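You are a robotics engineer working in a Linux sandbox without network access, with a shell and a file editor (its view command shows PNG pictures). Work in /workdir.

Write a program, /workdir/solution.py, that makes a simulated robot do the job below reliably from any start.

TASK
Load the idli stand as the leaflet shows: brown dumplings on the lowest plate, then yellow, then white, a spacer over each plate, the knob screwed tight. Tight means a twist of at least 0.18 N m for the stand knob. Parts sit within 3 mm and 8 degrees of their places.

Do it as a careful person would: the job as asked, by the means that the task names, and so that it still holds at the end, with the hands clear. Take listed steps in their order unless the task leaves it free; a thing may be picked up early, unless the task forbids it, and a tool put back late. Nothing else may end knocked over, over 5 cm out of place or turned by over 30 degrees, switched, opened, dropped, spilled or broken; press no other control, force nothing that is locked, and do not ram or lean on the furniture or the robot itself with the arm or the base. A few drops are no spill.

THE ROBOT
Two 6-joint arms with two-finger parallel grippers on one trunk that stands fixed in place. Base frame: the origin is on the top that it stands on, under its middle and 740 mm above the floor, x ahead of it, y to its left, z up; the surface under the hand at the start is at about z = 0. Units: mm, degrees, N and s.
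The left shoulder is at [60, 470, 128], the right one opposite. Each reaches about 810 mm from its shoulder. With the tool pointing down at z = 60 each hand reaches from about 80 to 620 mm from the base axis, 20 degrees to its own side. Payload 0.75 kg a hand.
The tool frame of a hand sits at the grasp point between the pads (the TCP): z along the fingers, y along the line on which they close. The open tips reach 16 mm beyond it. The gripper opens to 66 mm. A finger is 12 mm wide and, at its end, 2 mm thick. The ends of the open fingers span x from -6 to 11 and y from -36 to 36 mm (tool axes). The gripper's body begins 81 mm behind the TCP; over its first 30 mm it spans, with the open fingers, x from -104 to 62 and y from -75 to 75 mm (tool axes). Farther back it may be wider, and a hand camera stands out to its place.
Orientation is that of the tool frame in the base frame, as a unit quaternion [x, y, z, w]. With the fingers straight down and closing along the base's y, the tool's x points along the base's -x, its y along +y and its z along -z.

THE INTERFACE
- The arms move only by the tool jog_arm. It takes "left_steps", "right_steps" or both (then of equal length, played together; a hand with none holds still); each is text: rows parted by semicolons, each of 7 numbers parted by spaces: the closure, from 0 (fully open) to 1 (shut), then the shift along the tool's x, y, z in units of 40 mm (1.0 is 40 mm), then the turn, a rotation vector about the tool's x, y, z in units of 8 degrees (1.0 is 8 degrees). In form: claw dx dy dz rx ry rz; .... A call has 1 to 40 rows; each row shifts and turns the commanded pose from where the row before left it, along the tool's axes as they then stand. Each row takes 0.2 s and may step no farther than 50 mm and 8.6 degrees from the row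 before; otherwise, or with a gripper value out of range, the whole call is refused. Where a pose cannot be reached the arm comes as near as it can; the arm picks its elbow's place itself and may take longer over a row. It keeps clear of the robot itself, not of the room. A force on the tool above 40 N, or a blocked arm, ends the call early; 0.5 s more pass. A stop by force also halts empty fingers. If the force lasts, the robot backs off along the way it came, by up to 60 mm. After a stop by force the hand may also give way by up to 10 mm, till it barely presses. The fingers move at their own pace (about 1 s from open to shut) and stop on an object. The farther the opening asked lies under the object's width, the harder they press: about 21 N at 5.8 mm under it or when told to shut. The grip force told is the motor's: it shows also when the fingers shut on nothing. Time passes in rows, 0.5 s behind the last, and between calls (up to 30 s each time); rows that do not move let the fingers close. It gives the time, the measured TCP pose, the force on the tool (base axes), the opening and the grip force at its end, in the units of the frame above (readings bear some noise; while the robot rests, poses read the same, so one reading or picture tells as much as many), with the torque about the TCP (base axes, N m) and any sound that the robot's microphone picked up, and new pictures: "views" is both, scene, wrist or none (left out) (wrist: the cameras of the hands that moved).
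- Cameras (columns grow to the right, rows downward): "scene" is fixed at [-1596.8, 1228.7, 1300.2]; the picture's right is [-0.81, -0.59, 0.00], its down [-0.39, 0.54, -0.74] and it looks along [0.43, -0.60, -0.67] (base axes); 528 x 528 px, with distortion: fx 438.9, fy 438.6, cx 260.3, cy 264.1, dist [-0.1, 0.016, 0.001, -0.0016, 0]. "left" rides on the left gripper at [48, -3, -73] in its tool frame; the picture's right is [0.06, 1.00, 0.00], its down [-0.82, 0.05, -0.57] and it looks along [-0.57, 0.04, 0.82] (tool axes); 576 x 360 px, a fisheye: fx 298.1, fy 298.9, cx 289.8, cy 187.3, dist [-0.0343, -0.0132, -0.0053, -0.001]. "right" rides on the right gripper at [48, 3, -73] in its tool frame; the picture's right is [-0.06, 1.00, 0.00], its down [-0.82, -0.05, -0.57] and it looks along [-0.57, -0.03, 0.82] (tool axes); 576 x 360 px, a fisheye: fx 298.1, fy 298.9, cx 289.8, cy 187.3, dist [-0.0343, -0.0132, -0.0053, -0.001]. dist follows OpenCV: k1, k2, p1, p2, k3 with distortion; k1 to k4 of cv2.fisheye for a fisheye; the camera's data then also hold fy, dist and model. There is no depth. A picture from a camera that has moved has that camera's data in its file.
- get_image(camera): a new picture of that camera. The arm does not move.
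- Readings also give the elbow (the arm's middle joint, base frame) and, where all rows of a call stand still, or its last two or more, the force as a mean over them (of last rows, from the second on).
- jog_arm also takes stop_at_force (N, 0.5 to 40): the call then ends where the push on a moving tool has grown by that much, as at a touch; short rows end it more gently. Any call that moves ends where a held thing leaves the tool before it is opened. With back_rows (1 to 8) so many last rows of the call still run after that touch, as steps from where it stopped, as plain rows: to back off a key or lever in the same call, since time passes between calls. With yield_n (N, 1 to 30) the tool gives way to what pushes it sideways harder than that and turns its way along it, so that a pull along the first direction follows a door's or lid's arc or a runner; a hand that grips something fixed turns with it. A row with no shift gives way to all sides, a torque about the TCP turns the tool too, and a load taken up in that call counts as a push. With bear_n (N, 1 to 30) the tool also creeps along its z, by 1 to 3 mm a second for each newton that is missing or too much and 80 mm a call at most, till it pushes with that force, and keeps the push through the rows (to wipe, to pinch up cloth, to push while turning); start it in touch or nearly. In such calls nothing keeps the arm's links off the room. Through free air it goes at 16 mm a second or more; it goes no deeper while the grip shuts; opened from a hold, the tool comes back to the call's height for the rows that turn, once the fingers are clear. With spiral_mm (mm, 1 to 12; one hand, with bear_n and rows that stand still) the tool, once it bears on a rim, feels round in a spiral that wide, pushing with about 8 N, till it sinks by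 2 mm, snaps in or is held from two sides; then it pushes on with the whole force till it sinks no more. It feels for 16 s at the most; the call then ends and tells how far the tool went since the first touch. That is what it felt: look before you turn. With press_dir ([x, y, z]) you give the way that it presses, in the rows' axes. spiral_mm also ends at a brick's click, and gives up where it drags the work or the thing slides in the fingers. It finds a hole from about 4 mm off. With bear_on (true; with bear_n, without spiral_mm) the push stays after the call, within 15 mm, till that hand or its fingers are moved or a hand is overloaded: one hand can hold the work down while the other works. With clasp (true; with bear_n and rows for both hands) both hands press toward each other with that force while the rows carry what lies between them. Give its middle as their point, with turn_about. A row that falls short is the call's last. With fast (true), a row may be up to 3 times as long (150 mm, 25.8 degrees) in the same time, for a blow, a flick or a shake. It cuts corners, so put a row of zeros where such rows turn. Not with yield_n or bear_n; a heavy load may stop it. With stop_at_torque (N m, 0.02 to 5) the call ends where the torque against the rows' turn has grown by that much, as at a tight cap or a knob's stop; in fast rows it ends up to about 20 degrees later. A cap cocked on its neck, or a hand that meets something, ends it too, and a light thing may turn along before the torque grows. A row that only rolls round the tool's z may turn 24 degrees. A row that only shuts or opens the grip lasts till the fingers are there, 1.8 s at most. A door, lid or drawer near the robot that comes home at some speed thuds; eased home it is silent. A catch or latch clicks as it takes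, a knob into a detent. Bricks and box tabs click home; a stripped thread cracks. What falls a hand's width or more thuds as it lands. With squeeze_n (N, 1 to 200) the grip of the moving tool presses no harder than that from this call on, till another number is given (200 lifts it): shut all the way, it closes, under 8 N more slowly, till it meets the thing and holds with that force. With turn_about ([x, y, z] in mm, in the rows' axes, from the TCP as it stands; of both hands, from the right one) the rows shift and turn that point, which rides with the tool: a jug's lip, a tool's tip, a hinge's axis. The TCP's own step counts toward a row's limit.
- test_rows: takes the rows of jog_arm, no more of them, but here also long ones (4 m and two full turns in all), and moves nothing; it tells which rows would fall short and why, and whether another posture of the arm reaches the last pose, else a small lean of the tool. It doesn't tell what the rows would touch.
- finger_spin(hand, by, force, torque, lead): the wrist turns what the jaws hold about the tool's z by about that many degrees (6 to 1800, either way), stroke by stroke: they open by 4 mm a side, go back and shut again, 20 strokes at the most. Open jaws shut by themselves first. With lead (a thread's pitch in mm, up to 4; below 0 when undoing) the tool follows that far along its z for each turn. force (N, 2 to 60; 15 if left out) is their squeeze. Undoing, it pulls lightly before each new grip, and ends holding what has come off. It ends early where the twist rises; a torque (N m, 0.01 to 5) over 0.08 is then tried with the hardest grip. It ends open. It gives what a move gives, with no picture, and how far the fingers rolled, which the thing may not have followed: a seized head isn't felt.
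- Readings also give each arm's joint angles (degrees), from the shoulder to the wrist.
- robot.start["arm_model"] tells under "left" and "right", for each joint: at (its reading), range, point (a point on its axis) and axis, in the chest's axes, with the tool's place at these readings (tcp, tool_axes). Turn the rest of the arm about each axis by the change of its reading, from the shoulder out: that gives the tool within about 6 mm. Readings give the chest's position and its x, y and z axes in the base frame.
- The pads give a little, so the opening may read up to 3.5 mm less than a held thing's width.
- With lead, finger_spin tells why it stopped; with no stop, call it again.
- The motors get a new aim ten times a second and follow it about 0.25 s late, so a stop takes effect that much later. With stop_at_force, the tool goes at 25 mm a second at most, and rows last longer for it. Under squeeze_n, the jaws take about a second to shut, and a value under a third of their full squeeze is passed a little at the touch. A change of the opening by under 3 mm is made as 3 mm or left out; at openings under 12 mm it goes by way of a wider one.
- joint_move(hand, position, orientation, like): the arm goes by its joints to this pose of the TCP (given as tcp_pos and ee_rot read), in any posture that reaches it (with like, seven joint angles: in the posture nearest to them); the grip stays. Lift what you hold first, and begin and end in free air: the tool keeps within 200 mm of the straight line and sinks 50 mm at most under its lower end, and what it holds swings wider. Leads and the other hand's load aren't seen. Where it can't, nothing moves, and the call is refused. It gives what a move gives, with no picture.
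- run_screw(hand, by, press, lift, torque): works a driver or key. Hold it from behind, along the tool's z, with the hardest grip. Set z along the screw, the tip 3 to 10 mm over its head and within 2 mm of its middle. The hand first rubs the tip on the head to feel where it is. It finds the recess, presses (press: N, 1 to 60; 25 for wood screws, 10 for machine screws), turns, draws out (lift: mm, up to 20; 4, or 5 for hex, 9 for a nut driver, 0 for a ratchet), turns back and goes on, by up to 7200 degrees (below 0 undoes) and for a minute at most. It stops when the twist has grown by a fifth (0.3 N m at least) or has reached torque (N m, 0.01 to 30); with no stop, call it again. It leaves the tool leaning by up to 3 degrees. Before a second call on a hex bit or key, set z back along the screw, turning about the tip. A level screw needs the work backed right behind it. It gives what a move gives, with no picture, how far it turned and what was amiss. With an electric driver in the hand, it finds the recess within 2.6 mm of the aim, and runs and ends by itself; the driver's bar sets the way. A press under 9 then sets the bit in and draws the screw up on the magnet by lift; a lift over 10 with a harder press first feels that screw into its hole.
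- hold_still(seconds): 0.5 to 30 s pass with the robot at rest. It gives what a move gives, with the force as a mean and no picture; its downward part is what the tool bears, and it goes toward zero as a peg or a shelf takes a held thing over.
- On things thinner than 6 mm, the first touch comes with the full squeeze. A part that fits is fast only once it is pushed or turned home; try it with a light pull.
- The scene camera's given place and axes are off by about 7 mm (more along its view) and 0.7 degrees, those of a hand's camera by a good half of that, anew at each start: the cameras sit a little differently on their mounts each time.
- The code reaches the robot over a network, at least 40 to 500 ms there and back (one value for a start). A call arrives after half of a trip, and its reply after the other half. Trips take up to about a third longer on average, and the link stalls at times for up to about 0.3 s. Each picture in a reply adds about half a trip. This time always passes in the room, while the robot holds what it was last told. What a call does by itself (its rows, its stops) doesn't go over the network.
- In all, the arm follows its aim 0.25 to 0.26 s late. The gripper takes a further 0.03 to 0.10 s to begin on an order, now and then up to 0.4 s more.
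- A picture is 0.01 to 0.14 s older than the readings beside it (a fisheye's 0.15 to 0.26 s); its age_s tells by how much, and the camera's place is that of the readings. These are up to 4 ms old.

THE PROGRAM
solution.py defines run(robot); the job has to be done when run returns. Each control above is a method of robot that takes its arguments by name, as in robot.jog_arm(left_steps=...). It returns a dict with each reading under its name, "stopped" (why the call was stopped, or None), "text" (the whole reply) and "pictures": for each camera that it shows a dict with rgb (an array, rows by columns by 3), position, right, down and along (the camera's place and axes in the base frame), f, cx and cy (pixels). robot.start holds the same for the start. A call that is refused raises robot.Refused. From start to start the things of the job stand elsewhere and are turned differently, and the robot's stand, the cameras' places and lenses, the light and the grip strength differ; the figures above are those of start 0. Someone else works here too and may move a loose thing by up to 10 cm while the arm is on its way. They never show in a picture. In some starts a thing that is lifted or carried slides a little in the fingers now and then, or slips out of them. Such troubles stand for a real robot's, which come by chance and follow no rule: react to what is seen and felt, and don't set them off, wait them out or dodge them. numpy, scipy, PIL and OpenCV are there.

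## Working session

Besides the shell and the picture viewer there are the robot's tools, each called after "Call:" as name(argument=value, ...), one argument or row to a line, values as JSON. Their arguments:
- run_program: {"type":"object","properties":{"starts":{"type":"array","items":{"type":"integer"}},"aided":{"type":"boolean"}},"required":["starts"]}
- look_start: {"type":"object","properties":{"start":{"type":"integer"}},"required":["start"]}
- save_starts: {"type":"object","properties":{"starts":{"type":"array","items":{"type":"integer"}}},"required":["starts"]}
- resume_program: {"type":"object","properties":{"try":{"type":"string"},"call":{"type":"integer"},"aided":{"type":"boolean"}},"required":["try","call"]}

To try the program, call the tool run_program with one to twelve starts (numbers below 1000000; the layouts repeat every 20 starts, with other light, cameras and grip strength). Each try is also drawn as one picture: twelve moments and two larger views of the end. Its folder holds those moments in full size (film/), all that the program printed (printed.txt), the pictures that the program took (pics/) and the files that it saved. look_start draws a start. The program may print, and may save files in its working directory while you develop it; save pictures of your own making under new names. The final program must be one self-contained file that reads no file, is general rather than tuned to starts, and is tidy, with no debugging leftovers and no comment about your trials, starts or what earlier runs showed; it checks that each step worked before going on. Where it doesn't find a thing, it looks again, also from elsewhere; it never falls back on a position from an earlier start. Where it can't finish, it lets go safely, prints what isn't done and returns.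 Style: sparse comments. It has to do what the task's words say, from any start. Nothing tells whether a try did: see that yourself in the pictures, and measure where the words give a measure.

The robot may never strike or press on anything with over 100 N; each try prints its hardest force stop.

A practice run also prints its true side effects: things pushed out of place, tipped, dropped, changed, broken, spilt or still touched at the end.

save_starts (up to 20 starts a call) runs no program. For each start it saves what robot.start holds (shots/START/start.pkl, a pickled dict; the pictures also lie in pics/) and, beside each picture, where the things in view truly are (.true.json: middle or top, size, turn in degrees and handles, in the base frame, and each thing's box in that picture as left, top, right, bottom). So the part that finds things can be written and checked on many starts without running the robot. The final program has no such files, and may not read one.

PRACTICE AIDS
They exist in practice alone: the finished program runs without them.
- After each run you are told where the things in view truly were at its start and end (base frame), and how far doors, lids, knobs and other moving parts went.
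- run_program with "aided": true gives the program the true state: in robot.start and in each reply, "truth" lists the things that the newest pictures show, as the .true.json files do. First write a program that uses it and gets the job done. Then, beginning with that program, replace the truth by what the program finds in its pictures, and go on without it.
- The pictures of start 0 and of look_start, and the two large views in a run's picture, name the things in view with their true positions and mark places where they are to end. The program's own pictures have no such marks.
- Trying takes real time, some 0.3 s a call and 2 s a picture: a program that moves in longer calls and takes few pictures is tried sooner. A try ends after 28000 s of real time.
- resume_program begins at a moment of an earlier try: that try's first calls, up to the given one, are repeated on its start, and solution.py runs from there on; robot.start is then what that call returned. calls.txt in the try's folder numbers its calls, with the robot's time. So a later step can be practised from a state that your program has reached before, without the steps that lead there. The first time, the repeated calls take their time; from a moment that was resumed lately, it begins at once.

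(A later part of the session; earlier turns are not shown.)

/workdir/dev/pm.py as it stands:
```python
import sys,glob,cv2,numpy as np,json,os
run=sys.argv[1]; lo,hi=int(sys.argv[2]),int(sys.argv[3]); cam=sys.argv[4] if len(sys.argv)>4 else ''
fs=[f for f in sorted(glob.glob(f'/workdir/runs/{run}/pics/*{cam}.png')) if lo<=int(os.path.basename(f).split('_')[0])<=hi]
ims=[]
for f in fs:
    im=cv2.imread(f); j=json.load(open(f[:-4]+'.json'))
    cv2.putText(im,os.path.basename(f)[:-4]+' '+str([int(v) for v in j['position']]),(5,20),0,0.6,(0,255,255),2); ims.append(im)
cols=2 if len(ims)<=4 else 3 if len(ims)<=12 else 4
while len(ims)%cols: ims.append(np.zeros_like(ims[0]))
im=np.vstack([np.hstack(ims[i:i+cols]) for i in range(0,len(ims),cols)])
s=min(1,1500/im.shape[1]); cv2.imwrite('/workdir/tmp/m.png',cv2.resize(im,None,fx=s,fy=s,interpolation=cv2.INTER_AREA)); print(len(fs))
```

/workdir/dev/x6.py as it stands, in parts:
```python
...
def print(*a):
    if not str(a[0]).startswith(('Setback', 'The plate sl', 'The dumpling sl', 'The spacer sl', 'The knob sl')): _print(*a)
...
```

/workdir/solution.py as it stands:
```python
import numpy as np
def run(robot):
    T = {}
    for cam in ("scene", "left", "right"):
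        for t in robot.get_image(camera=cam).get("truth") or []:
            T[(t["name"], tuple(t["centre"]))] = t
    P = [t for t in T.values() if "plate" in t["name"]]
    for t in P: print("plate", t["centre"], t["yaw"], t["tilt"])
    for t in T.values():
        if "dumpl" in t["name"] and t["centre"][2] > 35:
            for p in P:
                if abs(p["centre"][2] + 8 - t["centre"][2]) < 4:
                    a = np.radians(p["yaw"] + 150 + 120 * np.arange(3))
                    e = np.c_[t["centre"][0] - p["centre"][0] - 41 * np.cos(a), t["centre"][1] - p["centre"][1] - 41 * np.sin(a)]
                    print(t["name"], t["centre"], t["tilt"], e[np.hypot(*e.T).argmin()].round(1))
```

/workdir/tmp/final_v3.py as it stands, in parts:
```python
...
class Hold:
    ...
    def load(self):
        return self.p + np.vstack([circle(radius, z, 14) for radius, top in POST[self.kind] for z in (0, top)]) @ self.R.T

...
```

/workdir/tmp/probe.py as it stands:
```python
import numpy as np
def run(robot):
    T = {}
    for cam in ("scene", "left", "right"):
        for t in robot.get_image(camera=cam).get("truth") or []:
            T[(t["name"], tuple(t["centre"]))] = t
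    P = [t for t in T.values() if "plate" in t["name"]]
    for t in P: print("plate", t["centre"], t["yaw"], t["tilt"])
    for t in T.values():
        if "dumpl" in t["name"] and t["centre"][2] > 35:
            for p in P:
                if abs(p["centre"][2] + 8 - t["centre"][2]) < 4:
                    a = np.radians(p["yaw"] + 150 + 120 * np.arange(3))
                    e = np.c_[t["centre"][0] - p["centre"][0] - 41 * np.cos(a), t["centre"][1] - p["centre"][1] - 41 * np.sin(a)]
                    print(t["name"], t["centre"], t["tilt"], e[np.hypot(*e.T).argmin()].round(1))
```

```bash
cd /workdir; cat src/f_plan.py; sed -n 1,60p src/g_hold.py
```

```text
# ---------------------------------------------------------------- paths

def box(xs, ys, zs, spacing=14.0):
    """Points on the faces of a box."""
    axes = [np.linspace(a, b, int(np.ceil((b - a) / spacing)) + 1) for a, b in (xs, ys, zs)]
    points = np.stack(np.meshgrid(*axes), -1).reshape(-1, 3)
    return points[((points == points.min(0)) | (points == points.max(0))).any(1)]


BODY = np.vstack([box((-22, 22), (-75, 75), (-105, -81)), box((-35, 32), (-36, 36), (-135, -95), 24),
                  box((42, 62), (-12, 12), (-83, -63)), box((-104, -36), (-21, 21), (-150, -102), 17),
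                  box((-32, 32), (-42, 42), (-235, -150), 32)])
JAW = np.vstack([box(xs, ys, (z, z), 12) for z, xs, ys in [
    (16, (-3, 8), (0, 2)), (6, (-6, 10), (1, 7)), (-6, (-10, 13), (2, 13)), (-18, (-14, 16), (3, 19)),
    (-30, (-18, 19), (4, 24)), (-43, (-23, 27), (5, 29)), (-56, (-28, 27), (6, 30)), (-70, (-22, 22), (5, 32))]])
RIGHT_WALL, FAR_WALL = -595.0, 640.0
PLUMB = np.array([1, 1, 1, 1, 0])
HAND_BALLS = np.array([(0, 0, -10), (0, 0, -90), (-70, 0, -125), (0, 0, -160)], float)
BALL_RADII = np.array([48, 82, 48, 58] + [50] * 7)


def hand_points(opening, load=None):
    jaw = JAW + [0, opening / 2, 0]
    return np.vstack([BODY, jaw, jaw * [1, -1, 1]] + ([] if load is None else [load]))


def balls(arm, q):
    """Middles of the balls that cover the hand and the forearm."""
    p, R, elbow, wrist = forward(arm.side, np.atleast_2d(q))
    forearm = wrist[:, None] + np.linspace(0, 1, 7)[:, None] * (elbow - wrist)[:, None]
    return np.concatenate([p[:, None] + HAND_BALLS @ np.swapaxes(R, 1, 2), forearm], 1)


class Room:
    """What a hand must keep clear of: upright posts (x, y, radius, top), the leaning leaflet, the walls and the other arm."""

    def __init__(self, posts, leaflet, other):
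        self.posts, self.leaflet = np.array(posts, float).reshape(-1, 4), leaflet
        self.other = balls(other, other.q)

    def clearance(self, arm, q, hand, floor=0.0):
        q = np.atleast_2d(q)
        p, R = arm.pose(q)
        elbow, wrist = forward(arm.side, q)[2:]
        forearm = wrist[:, None] + np.linspace(0, 1, 16)[:, None] * (elbow - wrist)[:, None] - 50 * UP
        x, y, z = np.moveaxis(np.concatenate([p[:, None] + hand @ np.swapaxes(R, 1, 2), forearm], 1), -1, 0).astype(np.float32)
        leaflet = np.maximum(0.93 * (self.leaflet + 0.38 * z - x), np.maximum(z - 270, np.abs(y) - 330))
        apart = norm(balls(arm, q)[:, :, None] - self.other, axis=-1) - BALL_RADII - BALL_RADII[:, None]
        upper_arm = SHOULDER[arm.side][1] + (300 * np.sin(q[:, 1] - 0.2) - 20) * np.sin(q[:, 0]) - 45 * np.cos(q[:, 0])
        walls = np.min([y.min(1) - RIGHT_WALL, 2 * (upper_arm - RIGHT_WALL), FAR_WALL - x.max(1)], 0)
        gap = np.min([(z - floor).min(1), leaflet.min(1), walls, apart.min((1, 2)), 8 * joint_room(q) + 11], 0)
        lowest = z.min(1)
        for px, py, radius, top in self.posts:
            near = (lowest < top + 40) & (np.hypot(p[:, 0] - px, p[:, 1] - py) < radius + (160 if top < 60 else 500))
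            if near.any():
                gap[near] = np.minimum(gap[near], np.maximum(np.hypot(x[near] - px, y[near] - py) - radius, z[near] - top).min(1))
        for barred in arm.barred:
            gap = np.minimum(gap, np.degrees(np.abs(q - barred)[:, :5].max(1)))
        return np.minimum(gap, 40)

    def route(self, arm, start, goal, hand, margin=13.0):
        """Stances from start to goal that keep the margin, or near the ends as much of it as these have."""
        ends = self.clearance(arm, arm.joints([start, goal]), hand)
        scale = np.array([1, 1, 1.2, 2, 2])
        dice = np.random.default_rng(1)

        def free(a, b):
            q = arm.line(a, b)
            if np.abs(np.diff(q, axis=0)).max() > 0.25:
                return False
            p = np.linspace(a, b, len(q))[:, :3]
            need = np.minimum(margin, np.minimum(*(gap + 0.08 * norm(p - end[:3], axis=1) for gap, end in zip(ends, (start, goal)))) - 2)
            need = np.maximum(need, np.minimum(ends[0] - 2 + 0.5 * norm(p - start[:3], axis=1), min(3, ends[1] - 2)))
            return all((self.clearance(arm, q[k::3], hand) >= need[k::3]).all() for k in range(min(3, len(q))))

        def shortened(path):
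            done = [0]
            while done[-1] < len(path) - 1:
                done.append(next(k for k in range(len(path) - 1, done[-1], -1) if k == done[-1] + 1 or free(path[done[-1]], path[k])))
            return [path[k] for k in done]

        if ends[1] < -2:
            return None
        options = [[start, goal]]
        for z in (max(start[2], goal[2]), 95, 130, 170, 215, 245):
            up, down = (np.r_[s[:2], max(s[2], z), s[3:]] for s in (start, goal))
            options += [[start, up, goal], [start, down, goal], [start, up, down, goal], [start, up * PLUMB, down * PLUMB, goal]]
        for a in range(0, 360, 45):
            options += [[start, end + np.r_[90 * level(a), 0, 0], goal] for end in (start, goal)]
        for path in sorted(options, key=lambda s: norm(np.diff(s, axis=0) * scale, axis=1).sum()):
            if all(free(a, b) for a, b in zip(path, path[1:])):
                return [s for k, s in enumerate(path) if k == 0 or norm(s - path[k - 1]) > 0.1]
        trees = [[start]], [[goal]]
        for count in range(900):
            grown, other = trees[count % 2], trees[1 - count % 2]
            aim = start + dice.uniform(-0.2, 1.2) * (goal - start) + dice.normal(size=5) * [90, 90, 45, 30, 7] + [0, 0, 35, 0, 0]
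            branch = min(grown, key=lambda path: norm((path[-1] - aim) * scale))
            aim = branch[-1] + (aim - branch[-1]) * min(1, dice.uniform(25, 90) / norm((aim - branch[-1]) * scale))
            if free(branch[-1], aim):
                grown.append(branch + [aim])
                meet = min(other, key=lambda path: norm((path[-1] - aim) * scale))
                if free(aim, meet[-1]):
                    path = grown[-1] + meet[::-1]
                    return shortened(path[::-1] if count % 2 else path)
        return None


# ---------------------------------------------------------------- holding things

# Height of the pads above the thing's foot, openings for taking and leaving it, widths that mean it is held,
# squeeze, length of the straight way in and out, and the pitches to choose from.
Grip = namedtuple("Grip", "height wide loose least most squeeze approach pitches")
GRIP = {
    "plate": Grip(23, 42, 34, 14, 21, 200, 65, [42, 45, 38, 33]),
    "hub": Grip(26, 34, 28, 14, 21, 200, 55, [30, 25, 35]),
    "dumpling": Grip(16, 56, 47, 28, 40, 4, 65, [0, -5, 5, -10, 10, -15, 15, -21, 22, -27, 29, 36]),
    "spacer": Grip(15, 42, 32, 15, 22, 200, 65, [33, 38, 30]),
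    "knob": Grip(16, 52, 46, 25, 35, 200, 40, [0]),
    "stand": Grip(130, 48, 40, 4, 11, 200, 65, [35, 42, 28]),
}
POST = {"plate": [(76, 12), (9, 28)], "dumpling": [(18.5, 22), (12, 31), (4, 37)], "spacer": [(9.5, 22)], "knob": [(16, 23)],
        "stand": [(60, 3), (10, 20), (4, ROD_TOP)]}
PAD = np.array([2.7, 0.0, 9.0])


def ahead(stance, distance):
    """The stance moved along the fingers."""
    stance = np.array(stance, float)
    stance[..., :3] += distance * facing(stance[..., 3], stance[..., 4])[..., 2]
    return stance


def grasp_at(thing, heading, pitch):
    heading, pitch = np.broadcast_arrays(np.asarray(heading, float), np.asarray(pitch, float))
    point = thing.middle if thing.lying else thing.at(GRIP[thing.kind].height * UP)
    point[2] = max(point[2], thing.floor + 11)
    pad = PAD * [thing.kind != "knob", 1, 1]
    return np.concatenate([point - facing(heading, pitch) @ pad, heading[..., None], pitch[..., None]], -1)


def posts_of(thing):
    if thing.kind in SMALL and (thing.lying or thing.doubtful):
        return [(*thing.middle[:2], 19 if thing.doubtful else min(SMALL[thing.kind].radius + 3, 19), thing.middle[2] + 20)]
    slope = np.sin(np.radians(thing.tilt)) if thing.tilt > 4 else 0
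    return [(*thing.p[:2], radius, thing.p[2] + top + radius * slope) for radius, top in POST[thing.kind]]


class Hold:
    """How a thing sits in the fingers."""

    def __init__(self, arm, thing):
        self.arm, self.kind, self.taken = arm, thing.kind, thing
        self.note(thing)
        pad = self.p + GRIP[self.kind].height * self.R[:, 2]
        if self.kind != "dumpling":
            self.R = rotvec(np.cross(self.R[:, 2], unit(self.R[:, 2] * [1, 0, 1]))) @ self.R
        self.p = pad * [1, 0, 1] - GRIP[self.kind].height * self.R[:, 2]

    def note(self, thing):
        p, R = self.arm.pose()
        self.p, self.R = R.T @ (thing.p - p), R.T @ thing.R

    def thing(self):
        p, R = self.arm.pose()
        return Thing(self.kind, p + R @ self.p, R @ self.R)
```

```bash
cd /workdir && sed -n '1221,1264p' runs/055_start409/calls.txt | awk '{printf "%s@%s:%s ", $1,$2,substr($4,1,1)}'; python3 dev/pm.py 055_start409 1292 1331 right
```

```text
1221@1802.7:j 1222@1805.8:j 1223@1807.0:h 1224@1807.2:g 1225@1809.2:j 1226@1810.4:h 1227@1810.7:g 1228@1812.3:j 1229@1813.5:h 1230@1813.8:g 1231@1815.5:j 1232@1816.7:h 1233@1816.9:g 1234@1818.6:j 1235@1820.1:j 1236@1822.8:j 1237@1824.3:j 1238@1825.7:j 1239@1827.0:j 1240@1828.3:j 1241@1830.4:j 1242@1831.6:h 1243@1831.8:g 1244@1833.8:j 1245@1835.0:h 1246@1835.2:g 1247@1836.9:j 1248@1838.2:h 1249@1838.4:g 1250@1840.1:j 1251@1841.3:h 1252@1841.5:g 1253@1843.2:j 1254@1844.7:j 1255@1847.1:j 1256@1848.6:j 1257@1850.0:j 1258@1851.3:j 1259@1852.2:j 1260@1854.4:j 1261@1856.5:j 1262@1857.8:h 1263@1858.0:g 1264@1860.0:j 9
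```

View /workdir/tmp/m.png

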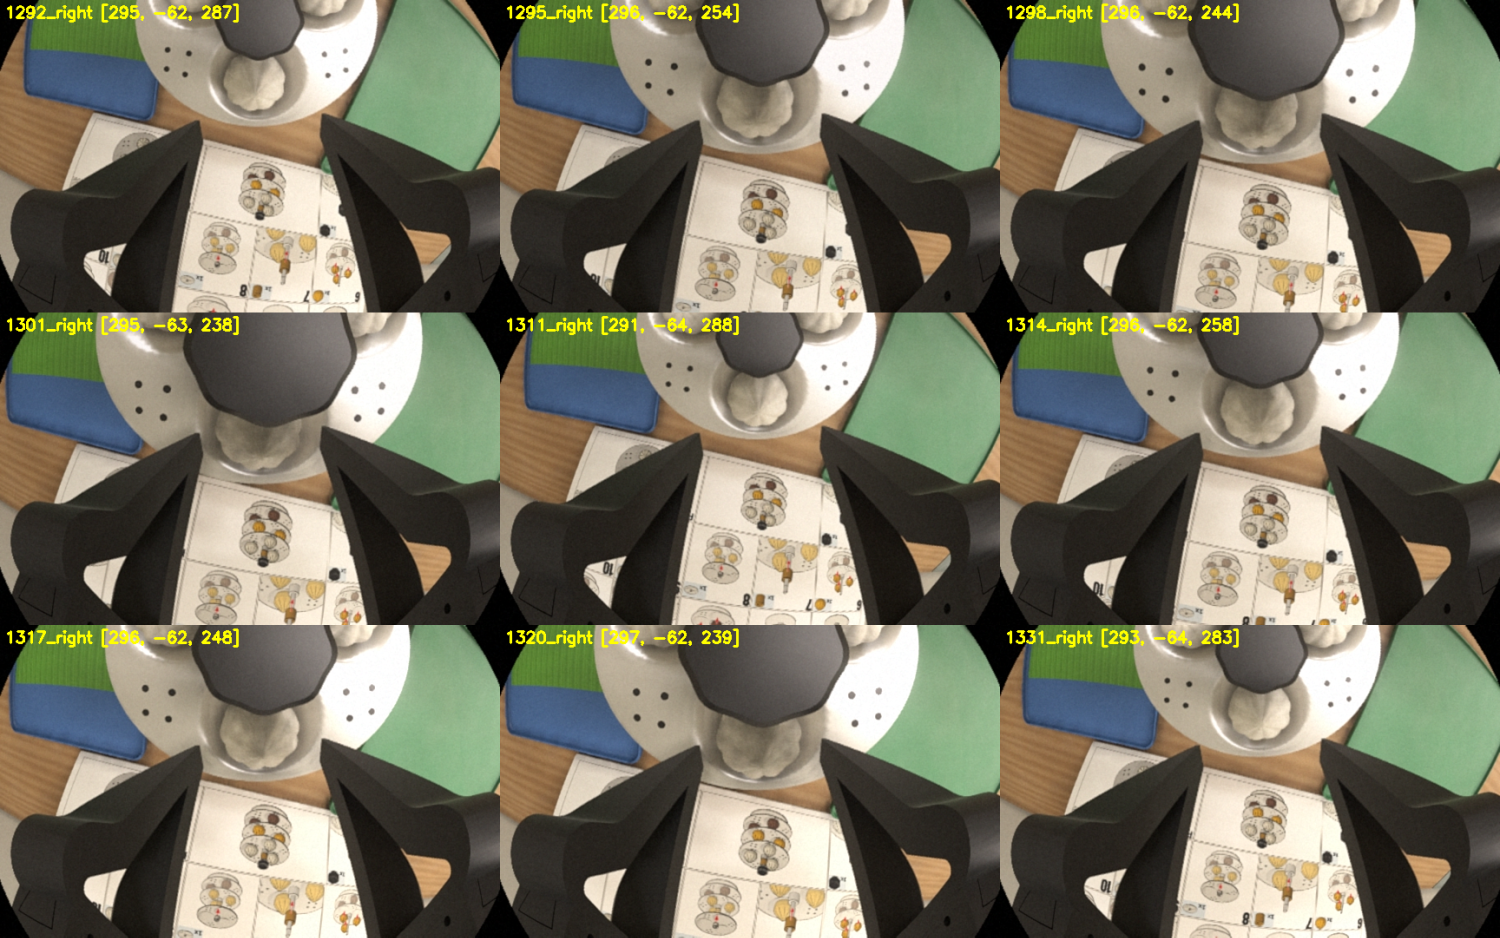

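Call:
resume_program(
  try="055_start409",
  call=1243,
  aided=true,
)

```text
start 409: the program ran to its end; ended at 1833 s after 3 calls; force stops 0; side effects: none; picture: runs/062_start409/film.png
truly, at the start (base frame, mm): idli stand middle [319.0, -24.0, 92.0], turned -109.0 degrees; idli plate middle [249.0, 163.0, 18.0], turned -90.0 degrees; brass spacer middle [425.0, -183.0, 15.0], turned -90.0 degrees; brown dumpling middle [218.0, -200.0, 23.0], turned -90.0 degrees; brown dumpling middle [287.0, -275.0, 23.0], turned -90.0 degrees; brown dumpling middle [356.0, -350.0, 23.0], turned -90.0 degrees; idli plate middle [249.0, 327.0, 18.0], turned -90.0 degrees; brass spacer middle [425.0, -238.0, 15.0], turned -90.0 degrees; yellow dumpling middle [287.0, -200.0, 23.0], turned -90.0 degrees; yellow dumpling middle [356.0, -275.0, 23.0], turned -90.0 degrees; yellow dumpling middle [218.0, -350.0, 23.0], turned -90.0 degrees; idli plate middle [391.0, 245.0, 18.0], turned -90.0 degrees; brass spacer middle [425.0, -293.0, 15.0], turned -90.0 degrees; white dumpling middle [356.0, -200.0, 23.0], turned -90.0 degrees; white dumpling middle [218.0, -275.0, 23.0], turned -90.0 degrees; white dumpling middle [287.0, -350.0, 23.0], turned -90.0 degrees
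truly, at the end (base frame, mm): idli stand middle [302.0, -66.0, 92.0], turned -118.0 degrees; idli plate middle [302.0, -66.0, 34.0], turned -13.0 degrees; brown dumpling middle [272.0, -39.0, 41.0], turned -39.0 degrees; idli plate middle [302.0, -66.0, 134.0], turned -13.0 degrees; yellow dumpling middle [313.0, -26.0, 91.0], turned 139.0 degrees; yellow dumpling middle [266.0, -77.0, 91.0], turned 167.0 degrees; idli plate middle [302.0, -66.0, 84.0], turned -72.0 degrees; brass spacer middle [302.0, -66.0, 159.0], turned -106.0 degrees; white dumpling middle [344.0, -53.0, 141.0], turned -25.0 degrees; white dumpling middle [296.0, -106.0, 141.0], turned -131.0 degrees; white dumpling middle [276.0, -38.0, 141.0], turned -130.0 degrees; stand knob middle [302.0, -66.0, 181.0], turned 150.0 degrees; leaflet middle [571.0, -35.0, 133.0], turned -90.0 degrees; blue tray middle [320.0, -275.0, 7.0], turned -90.0 degrees; green tray middle [320.0, 245.0, 7.0], turned -90.0 degrees
plate [302.0, -66.0, 34.0] -13.0 0
plate [302.0, -66.0, 134.0] -13.0 0
plate [302.0, -66.0, 84.0] -72.0 0
brown dumpling [272.0, -39.0, 41.0] 0 [-0. -1.]
yellow dumpling [313.0, -26.0, 91.0] 0 [ 2.5 -0.1]
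yellow dumpling [266.0, -77.0, 91.0] 0 [3.  1.7]
white dumpling [344.0, -53.0, 141.0] 0 [2.8 1. ]
white dumpling [296.0, -106.0, 141.0] 0 [ 3.2 -0.1]
white dumpling [276.0, -38.0, 141.0] 0 [4. 0.]
```

```bash
cd /workdir && cat >> solution.py <<'EOF'
    s = robot.start
    print({k: s[k] for k in s if k.startswith("right_") or k == "stopped"})
    for t in T.values():
        if "stand" in t["name"]: print(t["name"], t["centre"], t["tilt"])
EOF
cp solution.py tmp/probe.py
```

```text
(no output)
```

Call:
resume_program(
  try="055_start409",
  call=1237,
  aided=true,
)

```text
start 409: the program ran to its end; ended at 1825 s after 3 calls; force stops 0; side effects: dumpling rice0 is still touched; picture: runs/063_start409/film.png
truly, at the start (base frame, mm): idli stand middle [319.0, -24.0, 92.0], turned -109.0 degrees; idli plate middle [249.0, 163.0, 18.0], turned -90.0 degrees; brass spacer middle [425.0, -183.0, 15.0], turned -90.0 degrees; brown dumpling middle [218.0, -200.0, 23.0], turned -90.0 degrees; brown dumpling middle [287.0, -275.0, 23.0], turned -90.0 degrees; brown dumpling middle [356.0, -350.0, 23.0], turned -90.0 degrees; idli plate middle [249.0, 327.0, 18.0], turned -90.0 degrees; brass spacer middle [425.0, -238.0, 15.0], turned -90.0 degrees; yellow dumpling middle [287.0, -200.0, 23.0], turned -90.0 degrees; yellow dumpling middle [356.0, -275.0, 23.0], turned -90.0 degrees; yellow dumpling middle [218.0, -350.0, 23.0], turned -90.0 degrees; idli plate middle [391.0, 245.0, 18.0], turned -90.0 degrees; brass spacer middle [425.0, -293.0, 15.0], turned -90.0 degrees; white dumpling middle [356.0, -200.0, 23.0], turned -90.0 degrees; white dumpling middle [218.0, -275.0, 23.0], turned -90.0 degrees; white dumpling middle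 [287.0, -350.0, 23.0], turned -90.0 degrees
truly, at the end (base frame, mm): idli stand middle [302.0, -66.0, 92.0], turned -118.0 degrees; idli plate middle [302.0, -66.0, 34.0], turned -13.0 degrees; brown dumpling middle [272.0, -39.0, 41.0], turned -39.0 degrees; idli plate middle [302.0, -66.0, 134.0], turned -13.0 degrees; yellow dumpling middle [311.0, -27.0, 91.0], turned 139.0 degrees; yellow dumpling middle [263.0, -77.0, 91.0], turned 167.0 degrees; idli plate middle [302.0, -66.0, 84.0], turned -72.0 degrees; brass spacer middle [302.0, -66.0, 159.0], turned -106.0 degrees; white dumpling middle [343.0, -55.0, 153.0], turned -25.0 degrees; white dumpling middle [293.0, -106.0, 141.0], turned -131.0 degrees; white dumpling middle [274.0, -39.0, 141.0], turned -130.0 degrees; stand knob middle [302.0, -66.0, 181.0], turned 150.0 degrees; leaflet middle [571.0, -35.0, 133.0], turned -90.0 degrees; blue tray middle [320.0, -275.0, 7.0], turned -90.0 degrees; green tray middle [320.0, 245.0, 7.0], turned -90.0 degrees
plate [302.0, -66.0, 34.0] -13.0 0
plate [302.0, -66.0, 134.0] -13.0 0
plate [302.0, -66.0, 84.0] -72.0 0
brown dumpling [272.0, -39.0, 41.0] 0 [-0. -1.]
yellow dumpling [311.0, -27.0, 91.0] 0 [ 0.5 -1.1]
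yellow dumpling [263.0, -77.0, 91.0] 0 [-0.   1.7]
white dumpling [293.0, -106.0, 141.0] 0 [ 0.2 -0.1]
white dumpling [274.0, -39.0, 141.0] 0 [ 2. -1.]
{'stopped': None, 'right_tcp_pos': [343.6, -51.8, 156.2], 'right_ee_rot': [-0.164, 0.986, -0.005, 0.009], 'right_ft_force': [-1.2, -0.8, -2.5], 'right_moment': [0.02, -0.14, -0.04], 'right_gripper_width': 29.9, 'right_grasp_force': 3.7, 'right_joint angles': [56.3, 30.6, 0.0, 59.4, -1.1, 89.6, 37.4], 'right_elbow': [173.1, -300.1, 356.0]}
idli stand [302.0, -66.0, 92.0] 0
stand knob [302.0, -66.0, 181.0] 0
```

Call:
resume_program(
  try="055_start409",
  call=1240,
  aided=true,
)

```text
start 409: the program ran to its end; ended at 1829 s after 3 calls; force stops 0; side effects: none; picture: runs/064_start409/film.png
truly, at the start (base frame, mm): idli stand middle [319.0, -24.0, 92.0], turned -109.0 degrees; idli plate middle [249.0, 163.0, 18.0], turned -90.0 degrees; brass spacer middle [425.0, -183.0, 15.0], turned -90.0 degrees; brown dumpling middle [218.0, -200.0, 23.0], turned -90.0 degrees; brown dumpling middle [287.0, -275.0, 23.0], turned -90.0 degrees; brown dumpling middle [356.0, -350.0, 23.0], turned -90.0 degrees; idli plate middle [249.0, 327.0, 18.0], turned -90.0 degrees; brass spacer middle [425.0, -238.0, 15.0], turned -90.0 degrees; yellow dumpling middle [287.0, -200.0, 23.0], turned -90.0 degrees; yellow dumpling middle [356.0, -275.0, 23.0], turned -90.0 degrees; yellow dumpling middle [218.0, -350.0, 23.0], turned -90.0 degrees; idli plate middle [391.0, 245.0, 18.0], turned -90.0 degrees; brass spacer middle [425.0, -293.0, 15.0], turned -90.0 degrees; white dumpling middle [356.0, -200.0, 23.0], turned -90.0 degrees; white dumpling middle [218.0, -275.0, 23.0], turned -90.0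 degrees; white dumpling middle [287.0, -350.0, 23.0], turned -90.0 degrees
truly, at the end (base frame, mm): idli stand middle [302.0, -66.0, 92.0], turned -118.0 degrees; idli plate middle [302.0, -66.0, 34.0], turned -13.0 degrees; brown dumpling middle [272.0, -39.0, 41.0], turned -39.0 degrees; idli plate middle [302.0, -66.0, 134.0], turned -13.0 degrees; yellow dumpling middle [314.0, -26.0, 91.0], turned 139.0 degrees; yellow dumpling middle [266.0, -77.0, 91.0], turned 167.0 degrees; idli plate middle [302.0, -66.0, 84.0], turned -72.0 degrees; brass spacer middle [302.0, -66.0, 159.0], turned -106.0 degrees; white dumpling middle [344.0, -53.0, 141.0], turned -25.0 degrees; white dumpling middle [296.0, -106.0, 141.0], turned -130.0 degrees; white dumpling middle [276.0, -38.0, 141.0], turned -130.0 degrees; stand knob middle [302.0, -66.0, 181.0], turned 150.0 degrees; leaflet middle [571.0, -35.0, 133.0], turned -90.0 degrees; blue tray middle [320.0, -275.0, 7.0], turned -90.0 degrees; green tray middle [320.0, 245.0, 7.0], turned -90.0 degrees
plate [302.0, -66.0, 34.0] -13.0 0
plate [302.0, -66.0, 134.0] -13.0 0
plate [302.0, -66.0, 84.0] -72.0 0
brown dumpling [272.0, -39.0, 41.0] 0 [-0. -1.]
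yellow dumpling [312.0, -26.0, 91.0] 0 [ 1.5 -0.1]
yellow dumpling [265.0, -77.0, 91.0] 0 [2.  1.7]
white dumpling [343.0, -53.0, 141.0] 0 [1.8 1. ]
white dumpling [296.0, -105.0, 141.0] 0 [3.2 0.9]
white dumpling [276.0, -38.0, 141.0] 0 [4. 0.]
yellow dumpling [313.0, -26.0, 91.0] 0 [ 2.5 -0.1]
yellow dumpling [266.0, -77.0, 91.0] 0 [3.  1.7]
white dumpling [344.0, -53.0, 141.0] 0 [2.8 1. ]
white dumpling [296.0, -106.0, 141.0] 0 [ 3.2 -0.1]
{'stopped': None, 'right_tcp_pos': [342.1, -50.6, 146.8], 'right_ee_rot': [-0.163, 0.986, -0.004, 0.016], 'right_ft_force': [4.6, 4.8, 1.0], 'right_mean force': [5.69, 7.73, 1.01], 'right_moment': [-0.02, 0.03, 0.1], 'right_gripper_width': 46.9, 'right_grasp_force': 0.1, 'right_joint angles': [56.7, 30.2, 0.0, 61.9, -1.7, 87.0, 38.0], 'right_elbow': [171.0, -301.0, 357.1]}
idli stand [302.0, -66.0, 92.0] 0
stand knob [302.0, -66.0, 181.0] 0
```

Call:
resume_program(
  try="055_start409",
  call=1239,
  aided=true,
)

```text
start 409: the program ran to its end; ended at 1828 s after 3 calls; force stops 0; side effects: dumpling rice0 is still touched; picture: runs/065_start409/film.png
truly, at the start (base frame, mm): idli stand middle [319.0, -24.0, 92.0], turned -109.0 degrees; idli plate middle [249.0, 163.0, 18.0], turned -90.0 degrees; brass spacer middle [425.0, -183.0, 15.0], turned -90.0 degrees; brown dumpling middle [218.0, -200.0, 23.0], turned -90.0 degrees; brown dumpling middle [287.0, -275.0, 23.0], turned -90.0 degrees; brown dumpling middle [356.0, -350.0, 23.0], turned -90.0 degrees; idli plate middle [249.0, 327.0, 18.0], turned -90.0 degrees; brass spacer middle [425.0, -238.0, 15.0], turned -90.0 degrees; yellow dumpling middle [287.0, -200.0, 23.0], turned -90.0 degrees; yellow dumpling middle [356.0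, -275.0, 23.0], turned -90.0 degrees; yellow dumpling middle [218.0, -350.0, 23.0], turned -90.0 degrees; idli plate middle [391.0, 245.0, 18.0], turned -90.0 degrees; brass spacer middle [425.0, -293.0, 15.0], turned -90.0 degrees; white dumpling middle [356.0, -200.0, 23.0], turned -90.0 degrees; white dumpling middle [218.0, -275.0, 23.0], turned -90.0 degrees; white dumpling middle [287.0, -350.0, 23.0], turned -90.0 degrees
truly, at the end (base frame, mm): idli stand middle [302.0, -66.0, 92.0], turned -118.0 degrees; idli plate middle [302.0, -66.0, 34.0], turned -13.0 degrees; brown dumpling middle [272.0, -39.0, 41.0], turned -39.0 degrees; idli plate middle [302.0, -66.0, 134.0], turned -13.0 degrees; yellow dumpling middle [311.0, -27.0, 91.0], turned 139.0 degrees; yellow dumpling middle [263.0, -77.0, 91.0], turned 167.0 degrees; idli plate middle [302.0, -66.0, 84.0], turned -72.0 degrees; brass spacer middle [302.0, -66.0, 159.0], turned -106.0 degrees; white dumpling middle [341.0, -53.0, 144.0], turned -25.0 degrees; white dumpling middle [293.0, -106.0, 141.0], turned -131.0 degrees; white dumpling middle [274.0, -39.0, 141.0], turned -130.0 degrees; stand knob middle [302.0, -66.0, 181.0], turned 150.0 degrees; leaflet middle [571.0, -35.0, 133.0], turned -90.0 degrees; blue tray middle [320.0, -275.0, 7.0], turned -90.0 degrees; green tray middle [320.0, 245.0, 7.0], turned -90.0 degrees
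plate [302.0, -66.0, 34.0] -13.0 0
plate [302.0, -66.0, 134.0] -13.0 0
plate [302.0, -66.0, 84.0] -72.0 0
brown dumpling [272.0, -39.0, 41.0] 0 [-0. -1.]
yellow dumpling [311.0, -27.0, 91.0] 0 [ 0.5 -1.1]
yellow dumpling [263.0, -77.0, 91.0] 0 [-0.   1.7]
white dumpling [341.0, -53.0, 143.0] 1 [-0.2  1. ]
white dumpling [293.0, -106.0, 141.0] 0 [ 0.2 -0.1]
white dumpling [274.0, -39.0, 141.0] 0 [ 2. -1.]
white dumpling [341.0, -53.0, 144.0] 1 [-0.2  1. ]
{'stopped': None, 'right_tcp_pos': [341.9, -50.2, 147.3], 'right_ee_rot': [-0.163, 0.986, -0.004, 0.015], 'right_ft_force': [6.1, 8.6, 1.9], 'right_moment': [-0.04, 0.02, 0.09], 'right_gripper_width': 29.9, 'right_grasp_force': 3.7, 'right_joint angles': [56.7, 30.3, 0.0, 61.6, -1.5, 87.3, 37.9], 'right_elbow': [171.1, -300.1, 357.0]}
idli stand [302.0, -66.0, 92.0] 0
stand knob [302.0, -66.0, 181.0] 0
```

```bash
cd /workdir && sed -n 60,140p src/g_hold.py; grep -n "WELLS\b" src/*.py | head -3; grep -n "dumpling" src/d_find.py | head
```

```text
        return Thing(self.kind, p + R @ self.p, R @ self.R)

    @property
    def firm(self):
        return GRIP[self.kind].least < self.arm.width < GRIP[self.kind].most

    @property
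    def load(self):
        return self.p + np.vstack([circle(radius, z, 14) for radius, top in POST[self.kind] for z in (0, top)]) @ self.R.T

    def resting(self, place, heading, pitch):
        """The stance in which the thing rests on a place, whichever way up this pitch brings it."""
        R = facing(heading, pitch)
        thing = Thing(self.kind, R @ self.p, R @ self.R)
        return np.r_[place - [*thing.middle[:2], thing.floor], heading, pitch]

    def stance(self, p, heading):
        """The stance in which the thing stands upright at p."""
        pitch = np.degrees(np.arctan2(-self.R[0, 2], -self.R[2, 2]))
        return np.r_[p - facing(heading, pitch) @ self.p, heading, pitch]

    def measure(self):
        """See how the thing sits now; gives the view."""
        view = self.arm.look()
        if not self.firm:
            raise Trouble("the %s is not in the fingers" % self.kind)
        thing, pad, none = self.thing(), view.tool_p + view.tool_R @ PAD, np.zeros(3)
        y = view.tool_R[:, 1]
        spin, tip, sink = np.r_[none, thing.R[:, 2]], np.r_[none, y], np.r_[-UP, none]
        spread, slips = [np.r_[0.6 * y, none], 1.2 * sink], [0 * spin, 4 * sink]
        if self.kind in ("plate", "dumpling"):
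            spread.append(np.r_[(1.5 if self.kind == "plate" else 0.4) * np.cross(y, UP), none])
        if self.kind in ("plate", "spacer"):
            spread.append(2 * tip)
            slips += [7 * tip, -7 * tip]
        if self.kind in ("plate", "knob"):
            spread.append(4 * spin)
            slips += [angle * spin for angle in (-18, -9, 9, 18)]
        fits = [fit_outline(view, shifted(thing, slip, pad), spread, pivot=pad) for slip in slips]
        if self.kind in ("plate", "spacer") and max(fit.score for fit in fits) < 0.4:
            fits += [fit_outline(view, shifted(thing, angle * tip, pad), spread, pivot=pad) for angle in range(-60, 61, 6)]
        p, R = self.p, self.R  # dev
        thing = max(fits, key=lambda fit: fit.score + (0.05 if self.kind == "dumpling" else 0.02) * (fit is fits[0]))
        self.note(thing)
        dbg('inhand', self.kind, self.p - p, np.degrees(Rotation.from_matrix(self.R @ R.T).as_rotvec()), thing.score, fits[0].score, tr(thing))
        return view
src/d_find.py:17:WELLS = circle(41, 2.8, 3, 60)
src/d_find.py:25:              *(circle(30, SHEET) + well * [1, 1, 0] for well in WELLS), *(circle(2, 0, 12) + hole for hole in HOLES)],
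src/h_scene.py:334:            dumpling.p, dumpling.R = top.at(WELLS[dumpling.well]), top.R
22:MIDDLE = {"plate": 23.0, "hub": 23.0, "dumpling": 14.0, "spacer": 11.0, "knob": 15.0, "stand": 0.0}
26:    "dumpling": [lathe((0, 11), (3, 15), (8, 17.6), (13, 18.3), (19, 17), (25, 13), (31, 6.5), (36.5, 1.5))],
35:SMALL = {"dumpling": Small(17.8, 0.58, [128]), "spacer": Small(11.5, 0.42, [90]), "knob": Small(14.5, 0.5, [52, 90, 180])}
184:    if kind == "dumpling":
257:def dumplings_in(view, foot):
264:        if not coloured_like("dumpling", shade) or np.percentile(inner[seen, 1], 10) < shade[1] - 0.2:
266:        thing = fit_outline(view, Thing("dumpling", [*middle[:2], foot]), [1.5, 1.5, 0, 0, 0, 0])
315:def pleats(view, dumpling):
316:    """How well the fine lines in a picture run along the pleats of a dumpling in this pose."""
317:    points = dumpling.at(PLEATS)
```

```bash
cd /workdir && cat > solution.py <<'EOF'
import numpy as np
def show(robot, tag):
    T = robot.get_image(camera="scene").get("truth") or []
    print(tag, [(t["name"][:2], *map(int, t["centre"]), t["tilt"]) for t in T if t["centre"][2] > 80 and ("dumpl" in t["name"] or "knob" in t["name"])])
def run(robot):
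    show(robot, "start")
    for w in (34, 38, 41, 44, 47, 50, 53, 56):
        r = robot.jog_arm(right_steps="%.4f 0 0 0 0 0 0" % (1 - w / 66.1), squeeze_n=200)
        show(robot, (w, r["right_gripper_width"], r["right_tcp_pos"]))
EOF
```

```text
(no output)
```

Call:
resume_program(
  try="055_start409",
  call=1239,
  aided=true,
)

```text
start 409: the program ran to its end; ended at 1840 s after 17 calls; force stops 0; side effects: none; picture: runs/066_start409/film.png
truly, at the start (base frame, mm): idli stand middle [319.0, -24.0, 92.0], turned -109.0 degrees; idli plate middle [249.0, 163.0, 18.0], turned -90.0 degrees; brass spacer middle [425.0, -183.0, 15.0], turned -90.0 degrees; brown dumpling middle [218.0, -200.0, 23.0], turned -90.0 degrees; brown dumpling middle [287.0, -275.0, 23.0], turned -90.0 degrees; brown dumpling middle [356.0, -350.0, 23.0], turned -90.0 degrees; idli plate middle [249.0, 327.0, 18.0], turned -90.0 degrees; brass spacer middle [425.0, -238.0, 15.0], turned -90.0 degrees; yellow dumpling middle [287.0, -200.0, 23.0], turned -90.0 degrees; yellow dumpling middle [356.0, -275.0, 23.0], turned -90.0 degrees; yellow dumpling middle [218.0, -350.0, 23.0], turned -90.0 degrees; idli plate middle [391.0, 245.0, 18.0], turned -90.0 degrees; brass spacer middle [425.0, -293.0, 15.0], turned -90.0 degrees; white dumpling middle [356.0, -200.0, 23.0], turned -90.0 degrees; white dumpling middle [218.0, -275.0, 23.0], turned -90.0 degrees; white dumpling middle [287.0, -350.0, 23.0], turned -90.0 degrees
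truly, at the end (base frame, mm): idli stand middle [302.0, -66.0, 92.0], turned -118.0 degrees; idli plate middle [302.0, -66.0, 34.0], turned -13.0 degrees; brown dumpling middle [272.0, -39.0, 41.0], turned -39.0 degrees; idli plate middle [302.0, -66.0, 134.0], turned -13.0 degrees; yellow dumpling middle [314.0, -26.0, 91.0], turned 139.0 degrees; yellow dumpling middle [266.0, -77.0, 91.0], turned 167.0 degrees; idli plate middle [302.0, -66.0, 84.0], turned -72.0 degrees; brass spacer middle [302.0, -66.0, 159.0], turned -106.0 degrees; white dumpling middle [344.0, -53.0, 141.0], turned -25.0 degrees; white dumpling middle [296.0, -106.0, 141.0], turned -130.0 degrees; white dumpling middle [276.0, -38.0, 141.0], turned -130.0 degrees; stand knob middle [302.0, -66.0, 181.0], turned 150.0 degrees; leaflet middle [571.0, -35.0, 133.0], turned -90.0 degrees; blue tray middle [320.0, -275.0, 7.0], turned -90.0 degrees; green tray middle [320.0, 245.0, 7.0], turned -90.0 degrees
start [('ye', 311, -27, 91, 0), ('ye', 263, -77, 91, 0), ('wh', 341, -53, 143, 1), ('wh', 293, -106, 141, 0), ('wh', 274, -39, 141, 0), ('st', 302, -66, 181, 0)]
(34, 34.3, [341.9, -50.5, 146.4]) [('ye', 311, -27, 91, 0), ('ye', 263, -77, 91, 0), ('wh', 341, -53, 141, 0), ('wh', 293, -106, 141, 0), ('wh', 274, -39, 141, 0), ('st', 302, -66, 181, 0)]
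(38, 38.3, [341.6, -50.2, 146.9]) [('ye', 311, -27, 91, 0), ('ye', 263, -77, 91, 0), ('wh', 341, -53, 141, 0), ('wh', 293, -106, 141, 0), ('wh', 274, -39, 141, 0), ('st', 302, -66, 181, 0)]
(41, 41.1, [340.6, -51.5, 147.4]) [('ye', 311, -27, 91, 0), ('ye', 263, -77, 91, 0), ('wh', 341, -53, 141, 0), ('wh', 293, -106, 141, 0), ('wh', 274, -39, 141, 0), ('st', 302, -66, 181, 0)]
(44, 44.2, [341.2, -50.2, 147.6]) [('ye', 311, -27, 91, 0), ('ye', 263, -77, 91, 0), ('wh', 341, -53, 141, 0), ('wh', 293, -106, 141, 0), ('wh', 274, -39, 141, 0), ('st', 302, -66, 181, 0)]
(47, 47.3, [340.4, -51.3, 147.6]) [('ye', 311, -27, 91, 0), ('ye', 263, -77, 91, 0), ('wh', 341, -53, 141, 0), ('wh', 293, -106, 141, 0), ('wh', 274, -39, 141, 0), ('st', 302, -66, 181, 0)]
(50, 50.2, [340.7, -51.4, 147.8]) [('ye', 312, -26, 91, 0), ('ye', 265, -76, 91, 0), ('wh', 343, -53, 141, 0), ('wh', 295, -106, 141, 0), ('wh', 275, -39, 141, 0), ('st', 302, -66, 181, 0)]
(53, 53.2, [340.7, -50.2, 148.3]) [('ye', 313, -26, 91, 0), ('ye', 266, -77, 91, 0), ('wh', 344, -53, 141, 0), ('wh', 296, -106, 141, 0), ('wh', 276, -38, 141, 0), ('st', 302, -66, 181, 0)]
(56, 56.1, [340.8, -50.8, 148.5]) [('ye', 314, -26, 91, 0), ('ye', 266, -77, 91, 0), ('wh', 344, -53, 141, 0), ('wh', 296, -106, 141, 0), ('wh', 276, -38, 141, 0), ('st', 302, -66, 181, 0)]
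```

```bash
cd /workdir && cp tmp/final_v3.py solution.py
cat > dev/t93.py <<'EOF'
import sys,pickle,numpy as np,re
for run in sys.argv[1:]:
    log=pickle.load(open(f'/workdir/runs/{run}/log.pkl','rb'))
    ev=[(int(l.split()[0]),' '.join(l.split()[2:4])) for l in open(f'/workdir/runs/{run}/dbg.txt') if re.match(r' *\d+ +[\d.]+ (leave|shut|press |wrench|stroke|probe|SETBACK|hub|knob grip)',l)]
    last={}; out=[]
    for k,(n,kw,d) in enumerate(log):
        T=d.get('truth') or []
        P={round((p['centre'][2]-34)/50):p for p in T if 'plate' in p['name'] and p['centre'][2]>30 and p['tilt']<5 and abs((p['centre'][2]-34+25)%50-25)<4}
        for t in T:
            if 'dumpl' in t['name'] and t['centre'][2]>35 and abs((t['centre'][2]-41.5+25)%50-25)<2.6:
                lv=round((t['centre'][2]-41)/50)
                if lv not in P: continue
                p=P[lv]; a=np.radians(p['yaw']+150+120*np.arange(3))
                e=np.c_[t['centre'][0]-p['centre'][0]-41*np.cos(a),t['centre'][1]-p['centre'][1]-41*np.sin(a)]
                w=np.hypot(*e.T).argmin(); e=e[w]
                if np.hypot(*e)>12: continue
                z=complex(*e)*np.exp(-1j*a[w]); key=(lv,int(w))
                if key in last and abs(z-last[key][1])>1.75: out.append((last[key][0],k,key,abs(z-last[key][1]),abs(z)))
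                last[key]=(k,z)
    print(run,len(log),'final',np.round([abs(v[1]) for k,v in sorted(last.items())],1))
    for a,b,key,d,z in out:
        E=[e for c,e in ev if a<c<=b]; E=[e.split()[0]+(e.split()[1][:4] if e.startswith('leave') else '') for e in E]
        if E[:2]==['shut','leavedump'] and len(E)==2 and z<2.0: continue
        print('   ',a,b,key,'moved %.1f now %.1f'%(d,z),' '.join(dict.fromkeys(E)))
    del log
EOF
timeout 550 python3 dev/t93.py 056_start409 056_start418 $(cd runs; ls -d 049_* 044_*)
```

```text
056_start409 1152 final [2.1 0.9 0.9 1.4 0.9 1.4 1.  0.2 1.3]
    263 264 (0, 1) moved 2.0 now 1.5 
    440 441 (1, 0) moved 2.0 now 3.0 shut
    441 444 (1, 0) moved 2.2 now 2.2 leavedump
    492 495 (1, 2) moved 4.0 now 0.8 leavedump
    526 527 (1, 1) moved 2.2 now 1.8 leavedump
    544 550 (1, 1) moved 2.0 now 1.2 leavedump
    720 721 (2, 2) moved 2.0 now 2.1 leavedump
    1051 1052 (2, 0) moved 2.0 now 2.3 stroke
056_start418 967 final [0.4 1.6 1.7 1.3 1.2 0.8 2.1 0.8 1.8]
    453 454 (1, 2) moved 3.0 now 3.8 shut
    454 458 (1, 2) moved 3.6 now 1.8 leavedump
    891 892 (1, 0) moved 1.9 now 1.4 stroke
044_start234 771 final [0.7 1.  1.6 0.9 0.7 0.8 1.4 2.1 1.8]
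    184 185 (0, 2) moved 2.4 now 1.7 
    189 190 (0, 1) moved 2.2 now 2.3 shut
    190 193 (0, 1) moved 2.2 now 1.3 leavedump
    294 295 (1, 0) moved 2.0 now 2.3 leavedump
    303 304 (1, 0) moved 2.2 now 0.6 shut
    304 310 (1, 0) moved 3.2 now 3.4 
    356 357 (1, 1) moved 2.2 now 1.6 leavedump
    366 369 (1, 1) moved 2.4 now 0.3 leavedump
    479 481 (2, 2) moved 2.8 now 1.6 
    531 532 (2, 1) moved 2.2 now 0.8 shut
044_start235 769 final [1.5 1.2 1.4 1.1 1.2 0.9 0.8 0.6 0.4]
    150 152 (0, 2) moved 2.2 now 1.1 
    204 207 (0, 1) moved 2.4 now 1.2 leavedump
    309 310 (1, 0) moved 2.0 now 0.7 leavedump
    343 346 (1, 2) moved 2.2 now 1.9 
    377 381 (1, 1) moved 2.0 now 1.2 leavedump
    686 687 (2, 1) moved 2.0 now 1.0 stroke
044_start236 772 final [0.8 0.7 1.4 0.8 1.3 1.6 0.8 0.4 0.5]
    290 291 (1, 0) moved 2.0 now 1.4 
    478 480 (2, 2) moved 2.8 now 0.8 
    506 507 (2, 0) moved 2.0 now 1.1 
    603 604 (2, 2) moved 2.2 now 1.1 leaveknob
    635 636 (2, 1) moved 2.0 now 0.3 stroke
    644 645 (2, 2) moved 2.0 now 1.1 stroke
044_start237 744 final [0.6 0.7 0.2 1.2 0.2 0.9 1.6 0.7 0.9]
    139 143 (0, 2) moved 2.8 now 0.9 leavedump
    316 317 (1, 2) moved 2.0 now 2.1 leavedump
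    325 329 (1, 2) moved 2.8 now 0.9 leavedump
    347 348 (1, 1) moved 2.0 now 2.9 leavedump
    355 358 (1, 1) moved 2.0 now 0.9 
    605 606 (2, 1) moved 2.0 now 0.2 stroke
    649 650 (2, 2) moved 1.8 now 1.1 stroke
044_start238 763 final [0.7 0.9 0.7 0.6 1.8 0.7 1.2 2.5 0.5]
    288 291 (1, 2) moved 2.2 now 0.7 leavedump
    320 323 (1, 1) moved 2.2 now 0.7 
    436 437 (2, 2) moved 2.0 now 1.1 leavedump
    477 478 (2, 1) moved 2.2 now 3.0 
    584 585 (2, 0) moved 1.8 now 1.6 stroke
    591 592 (2, 1) moved 1.8 now 1.6 stroke
    620 621 (2, 1) moved 1.8 now 1.3 stroke
    664 665 (2, 1) moved 1.8 now 1.7 wrench
    716 717 (2, 2) moved 2.0 now 1.8 wrench
044_start239 744 final [0.7 1.1 0.8 1.5 0.2 0.8 0.7 1.1 0.9]
    161 165 (0, 0) moved 2.2 now 1.8 leavedump
    290 291 (1, 1) moved 2.8 now 0.4 
    319 323 (1, 0) moved 2.2 now 0.8 leavedump
    344 345 (1, 2) moved 2.0 now 1.1 
    666 667 (1, 1) moved 2.0 now 1.8 wrench
044_start246 800 final [1.8 1.1 0.6 0.7 1.9 1.8 1.6 1.4 0.7]
    165 166 (0, 2) moved 2.9 now 1.2 shut
    335 337 (1, 1) moved 2.2 now 1.1 
    338 339 (1, 1) moved 2.8 now 2.1 
    510 512 (2, 2) moved 2.2 now 0.7 
    622 623 (2, 2) moved 2.0 now 1.4 stroke
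    721 722 (1, 1) moved 2.1 now 2.1 wrench
044_start251 847 final [1.4 2.3 1.4 0.8 1.4 0.8 0.4 1.2 0.9]
    299 301 (1, 0) moved 2.0 now 0.7 
    334 336 (1, 1) moved 3.2 now 2.1 
049_start303 998 final [0.4 0.8 1.1 0.8 1.1 2.3 0.8 1.4 1.1]
    386 389 (1, 0) moved 2.2 now 0.2 leavedump
    437 444 (1, 2) moved 3.6 now 2.1 leavedump
    474 475 (1, 2) moved 2.8 now 1.8 
    475 476 (1, 2) moved 2.2 now 2.5 
    699 700 (2, 1) moved 4.2 now 0.8 
    870 871 (2, 2) moved 2.1 now 0.1 stroke
049_start306 1054 final [0.7 0.8 1.  1.4 1.4 1.2 0.7 0.4 0.3]
    420 423 (1, 1) moved 2.2 now 1.1 leavedump
    473 475 (1, 2) moved 3.2 now 2.1 
    524 527 (1, 0) moved 3.0 now 1.1 
    544 551 (1, 0) moved 2.2 now 0.4 leavedump
    914 915 (1, 1) moved 2.0 now 1.7 stroke
049_start307 944 final [1.6 0.  0.7 1.  0.2 1.6 0.7 1.6 0.5]
    381 382 (1, 0) moved 2.2 now 1.4 leavedump
    698 699 (2, 1) moved 2.2 now 1.0 leavedump
    813 814 (0, 0) moved 2.1 now 0.7 stroke
049_start310 1044 final [0.7 0.7 2.  1.1 1.2 0.9 0.8 0.7 0.2]
    248 249 (0, 1) moved 3.6 now 1.0 
    468 469 (1, 1) moved 2.0 now 0.2 
    613 614 (2, 2) moved 2.0 now 1.1 
049_start311 937 final [0.4 0.7 1.  0.4 1.8 1.8 1.6 2.9 1.5]
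    416 419 (1, 1) moved 2.2 now 1.9 
    453 454 (1, 0) moved 2.0 now 1.3 
    455 456 (1, 2) moved 2.0 now 2.6 
    586 587 (2, 0) moved 2.2 now 1.3 leavedump
    861 862 (1, 1) moved 2.0 now 1.3 wrench
    861 862 (2, 2) moved 2.0 now 0.2 wrench
049_start312 1166 final [0.4 1.1 1.1 1.3 1.1 2.6 0.9 1.1 0.3]
    454 455 (1, 1) moved 3.2 now 2.0 
    458 459 (1, 1) moved 2.2 now 1.6 leavedump
    475 476 (1, 1) moved 2.0 now 0.3 shut
    479 480 (1, 1) moved 2.0 now 1.1 leavedump
    714 715 (1, 2) moved 4.4 now 3.4 
    850 851 (2, 0) moved 2.0 now 0.2 leavedump
```

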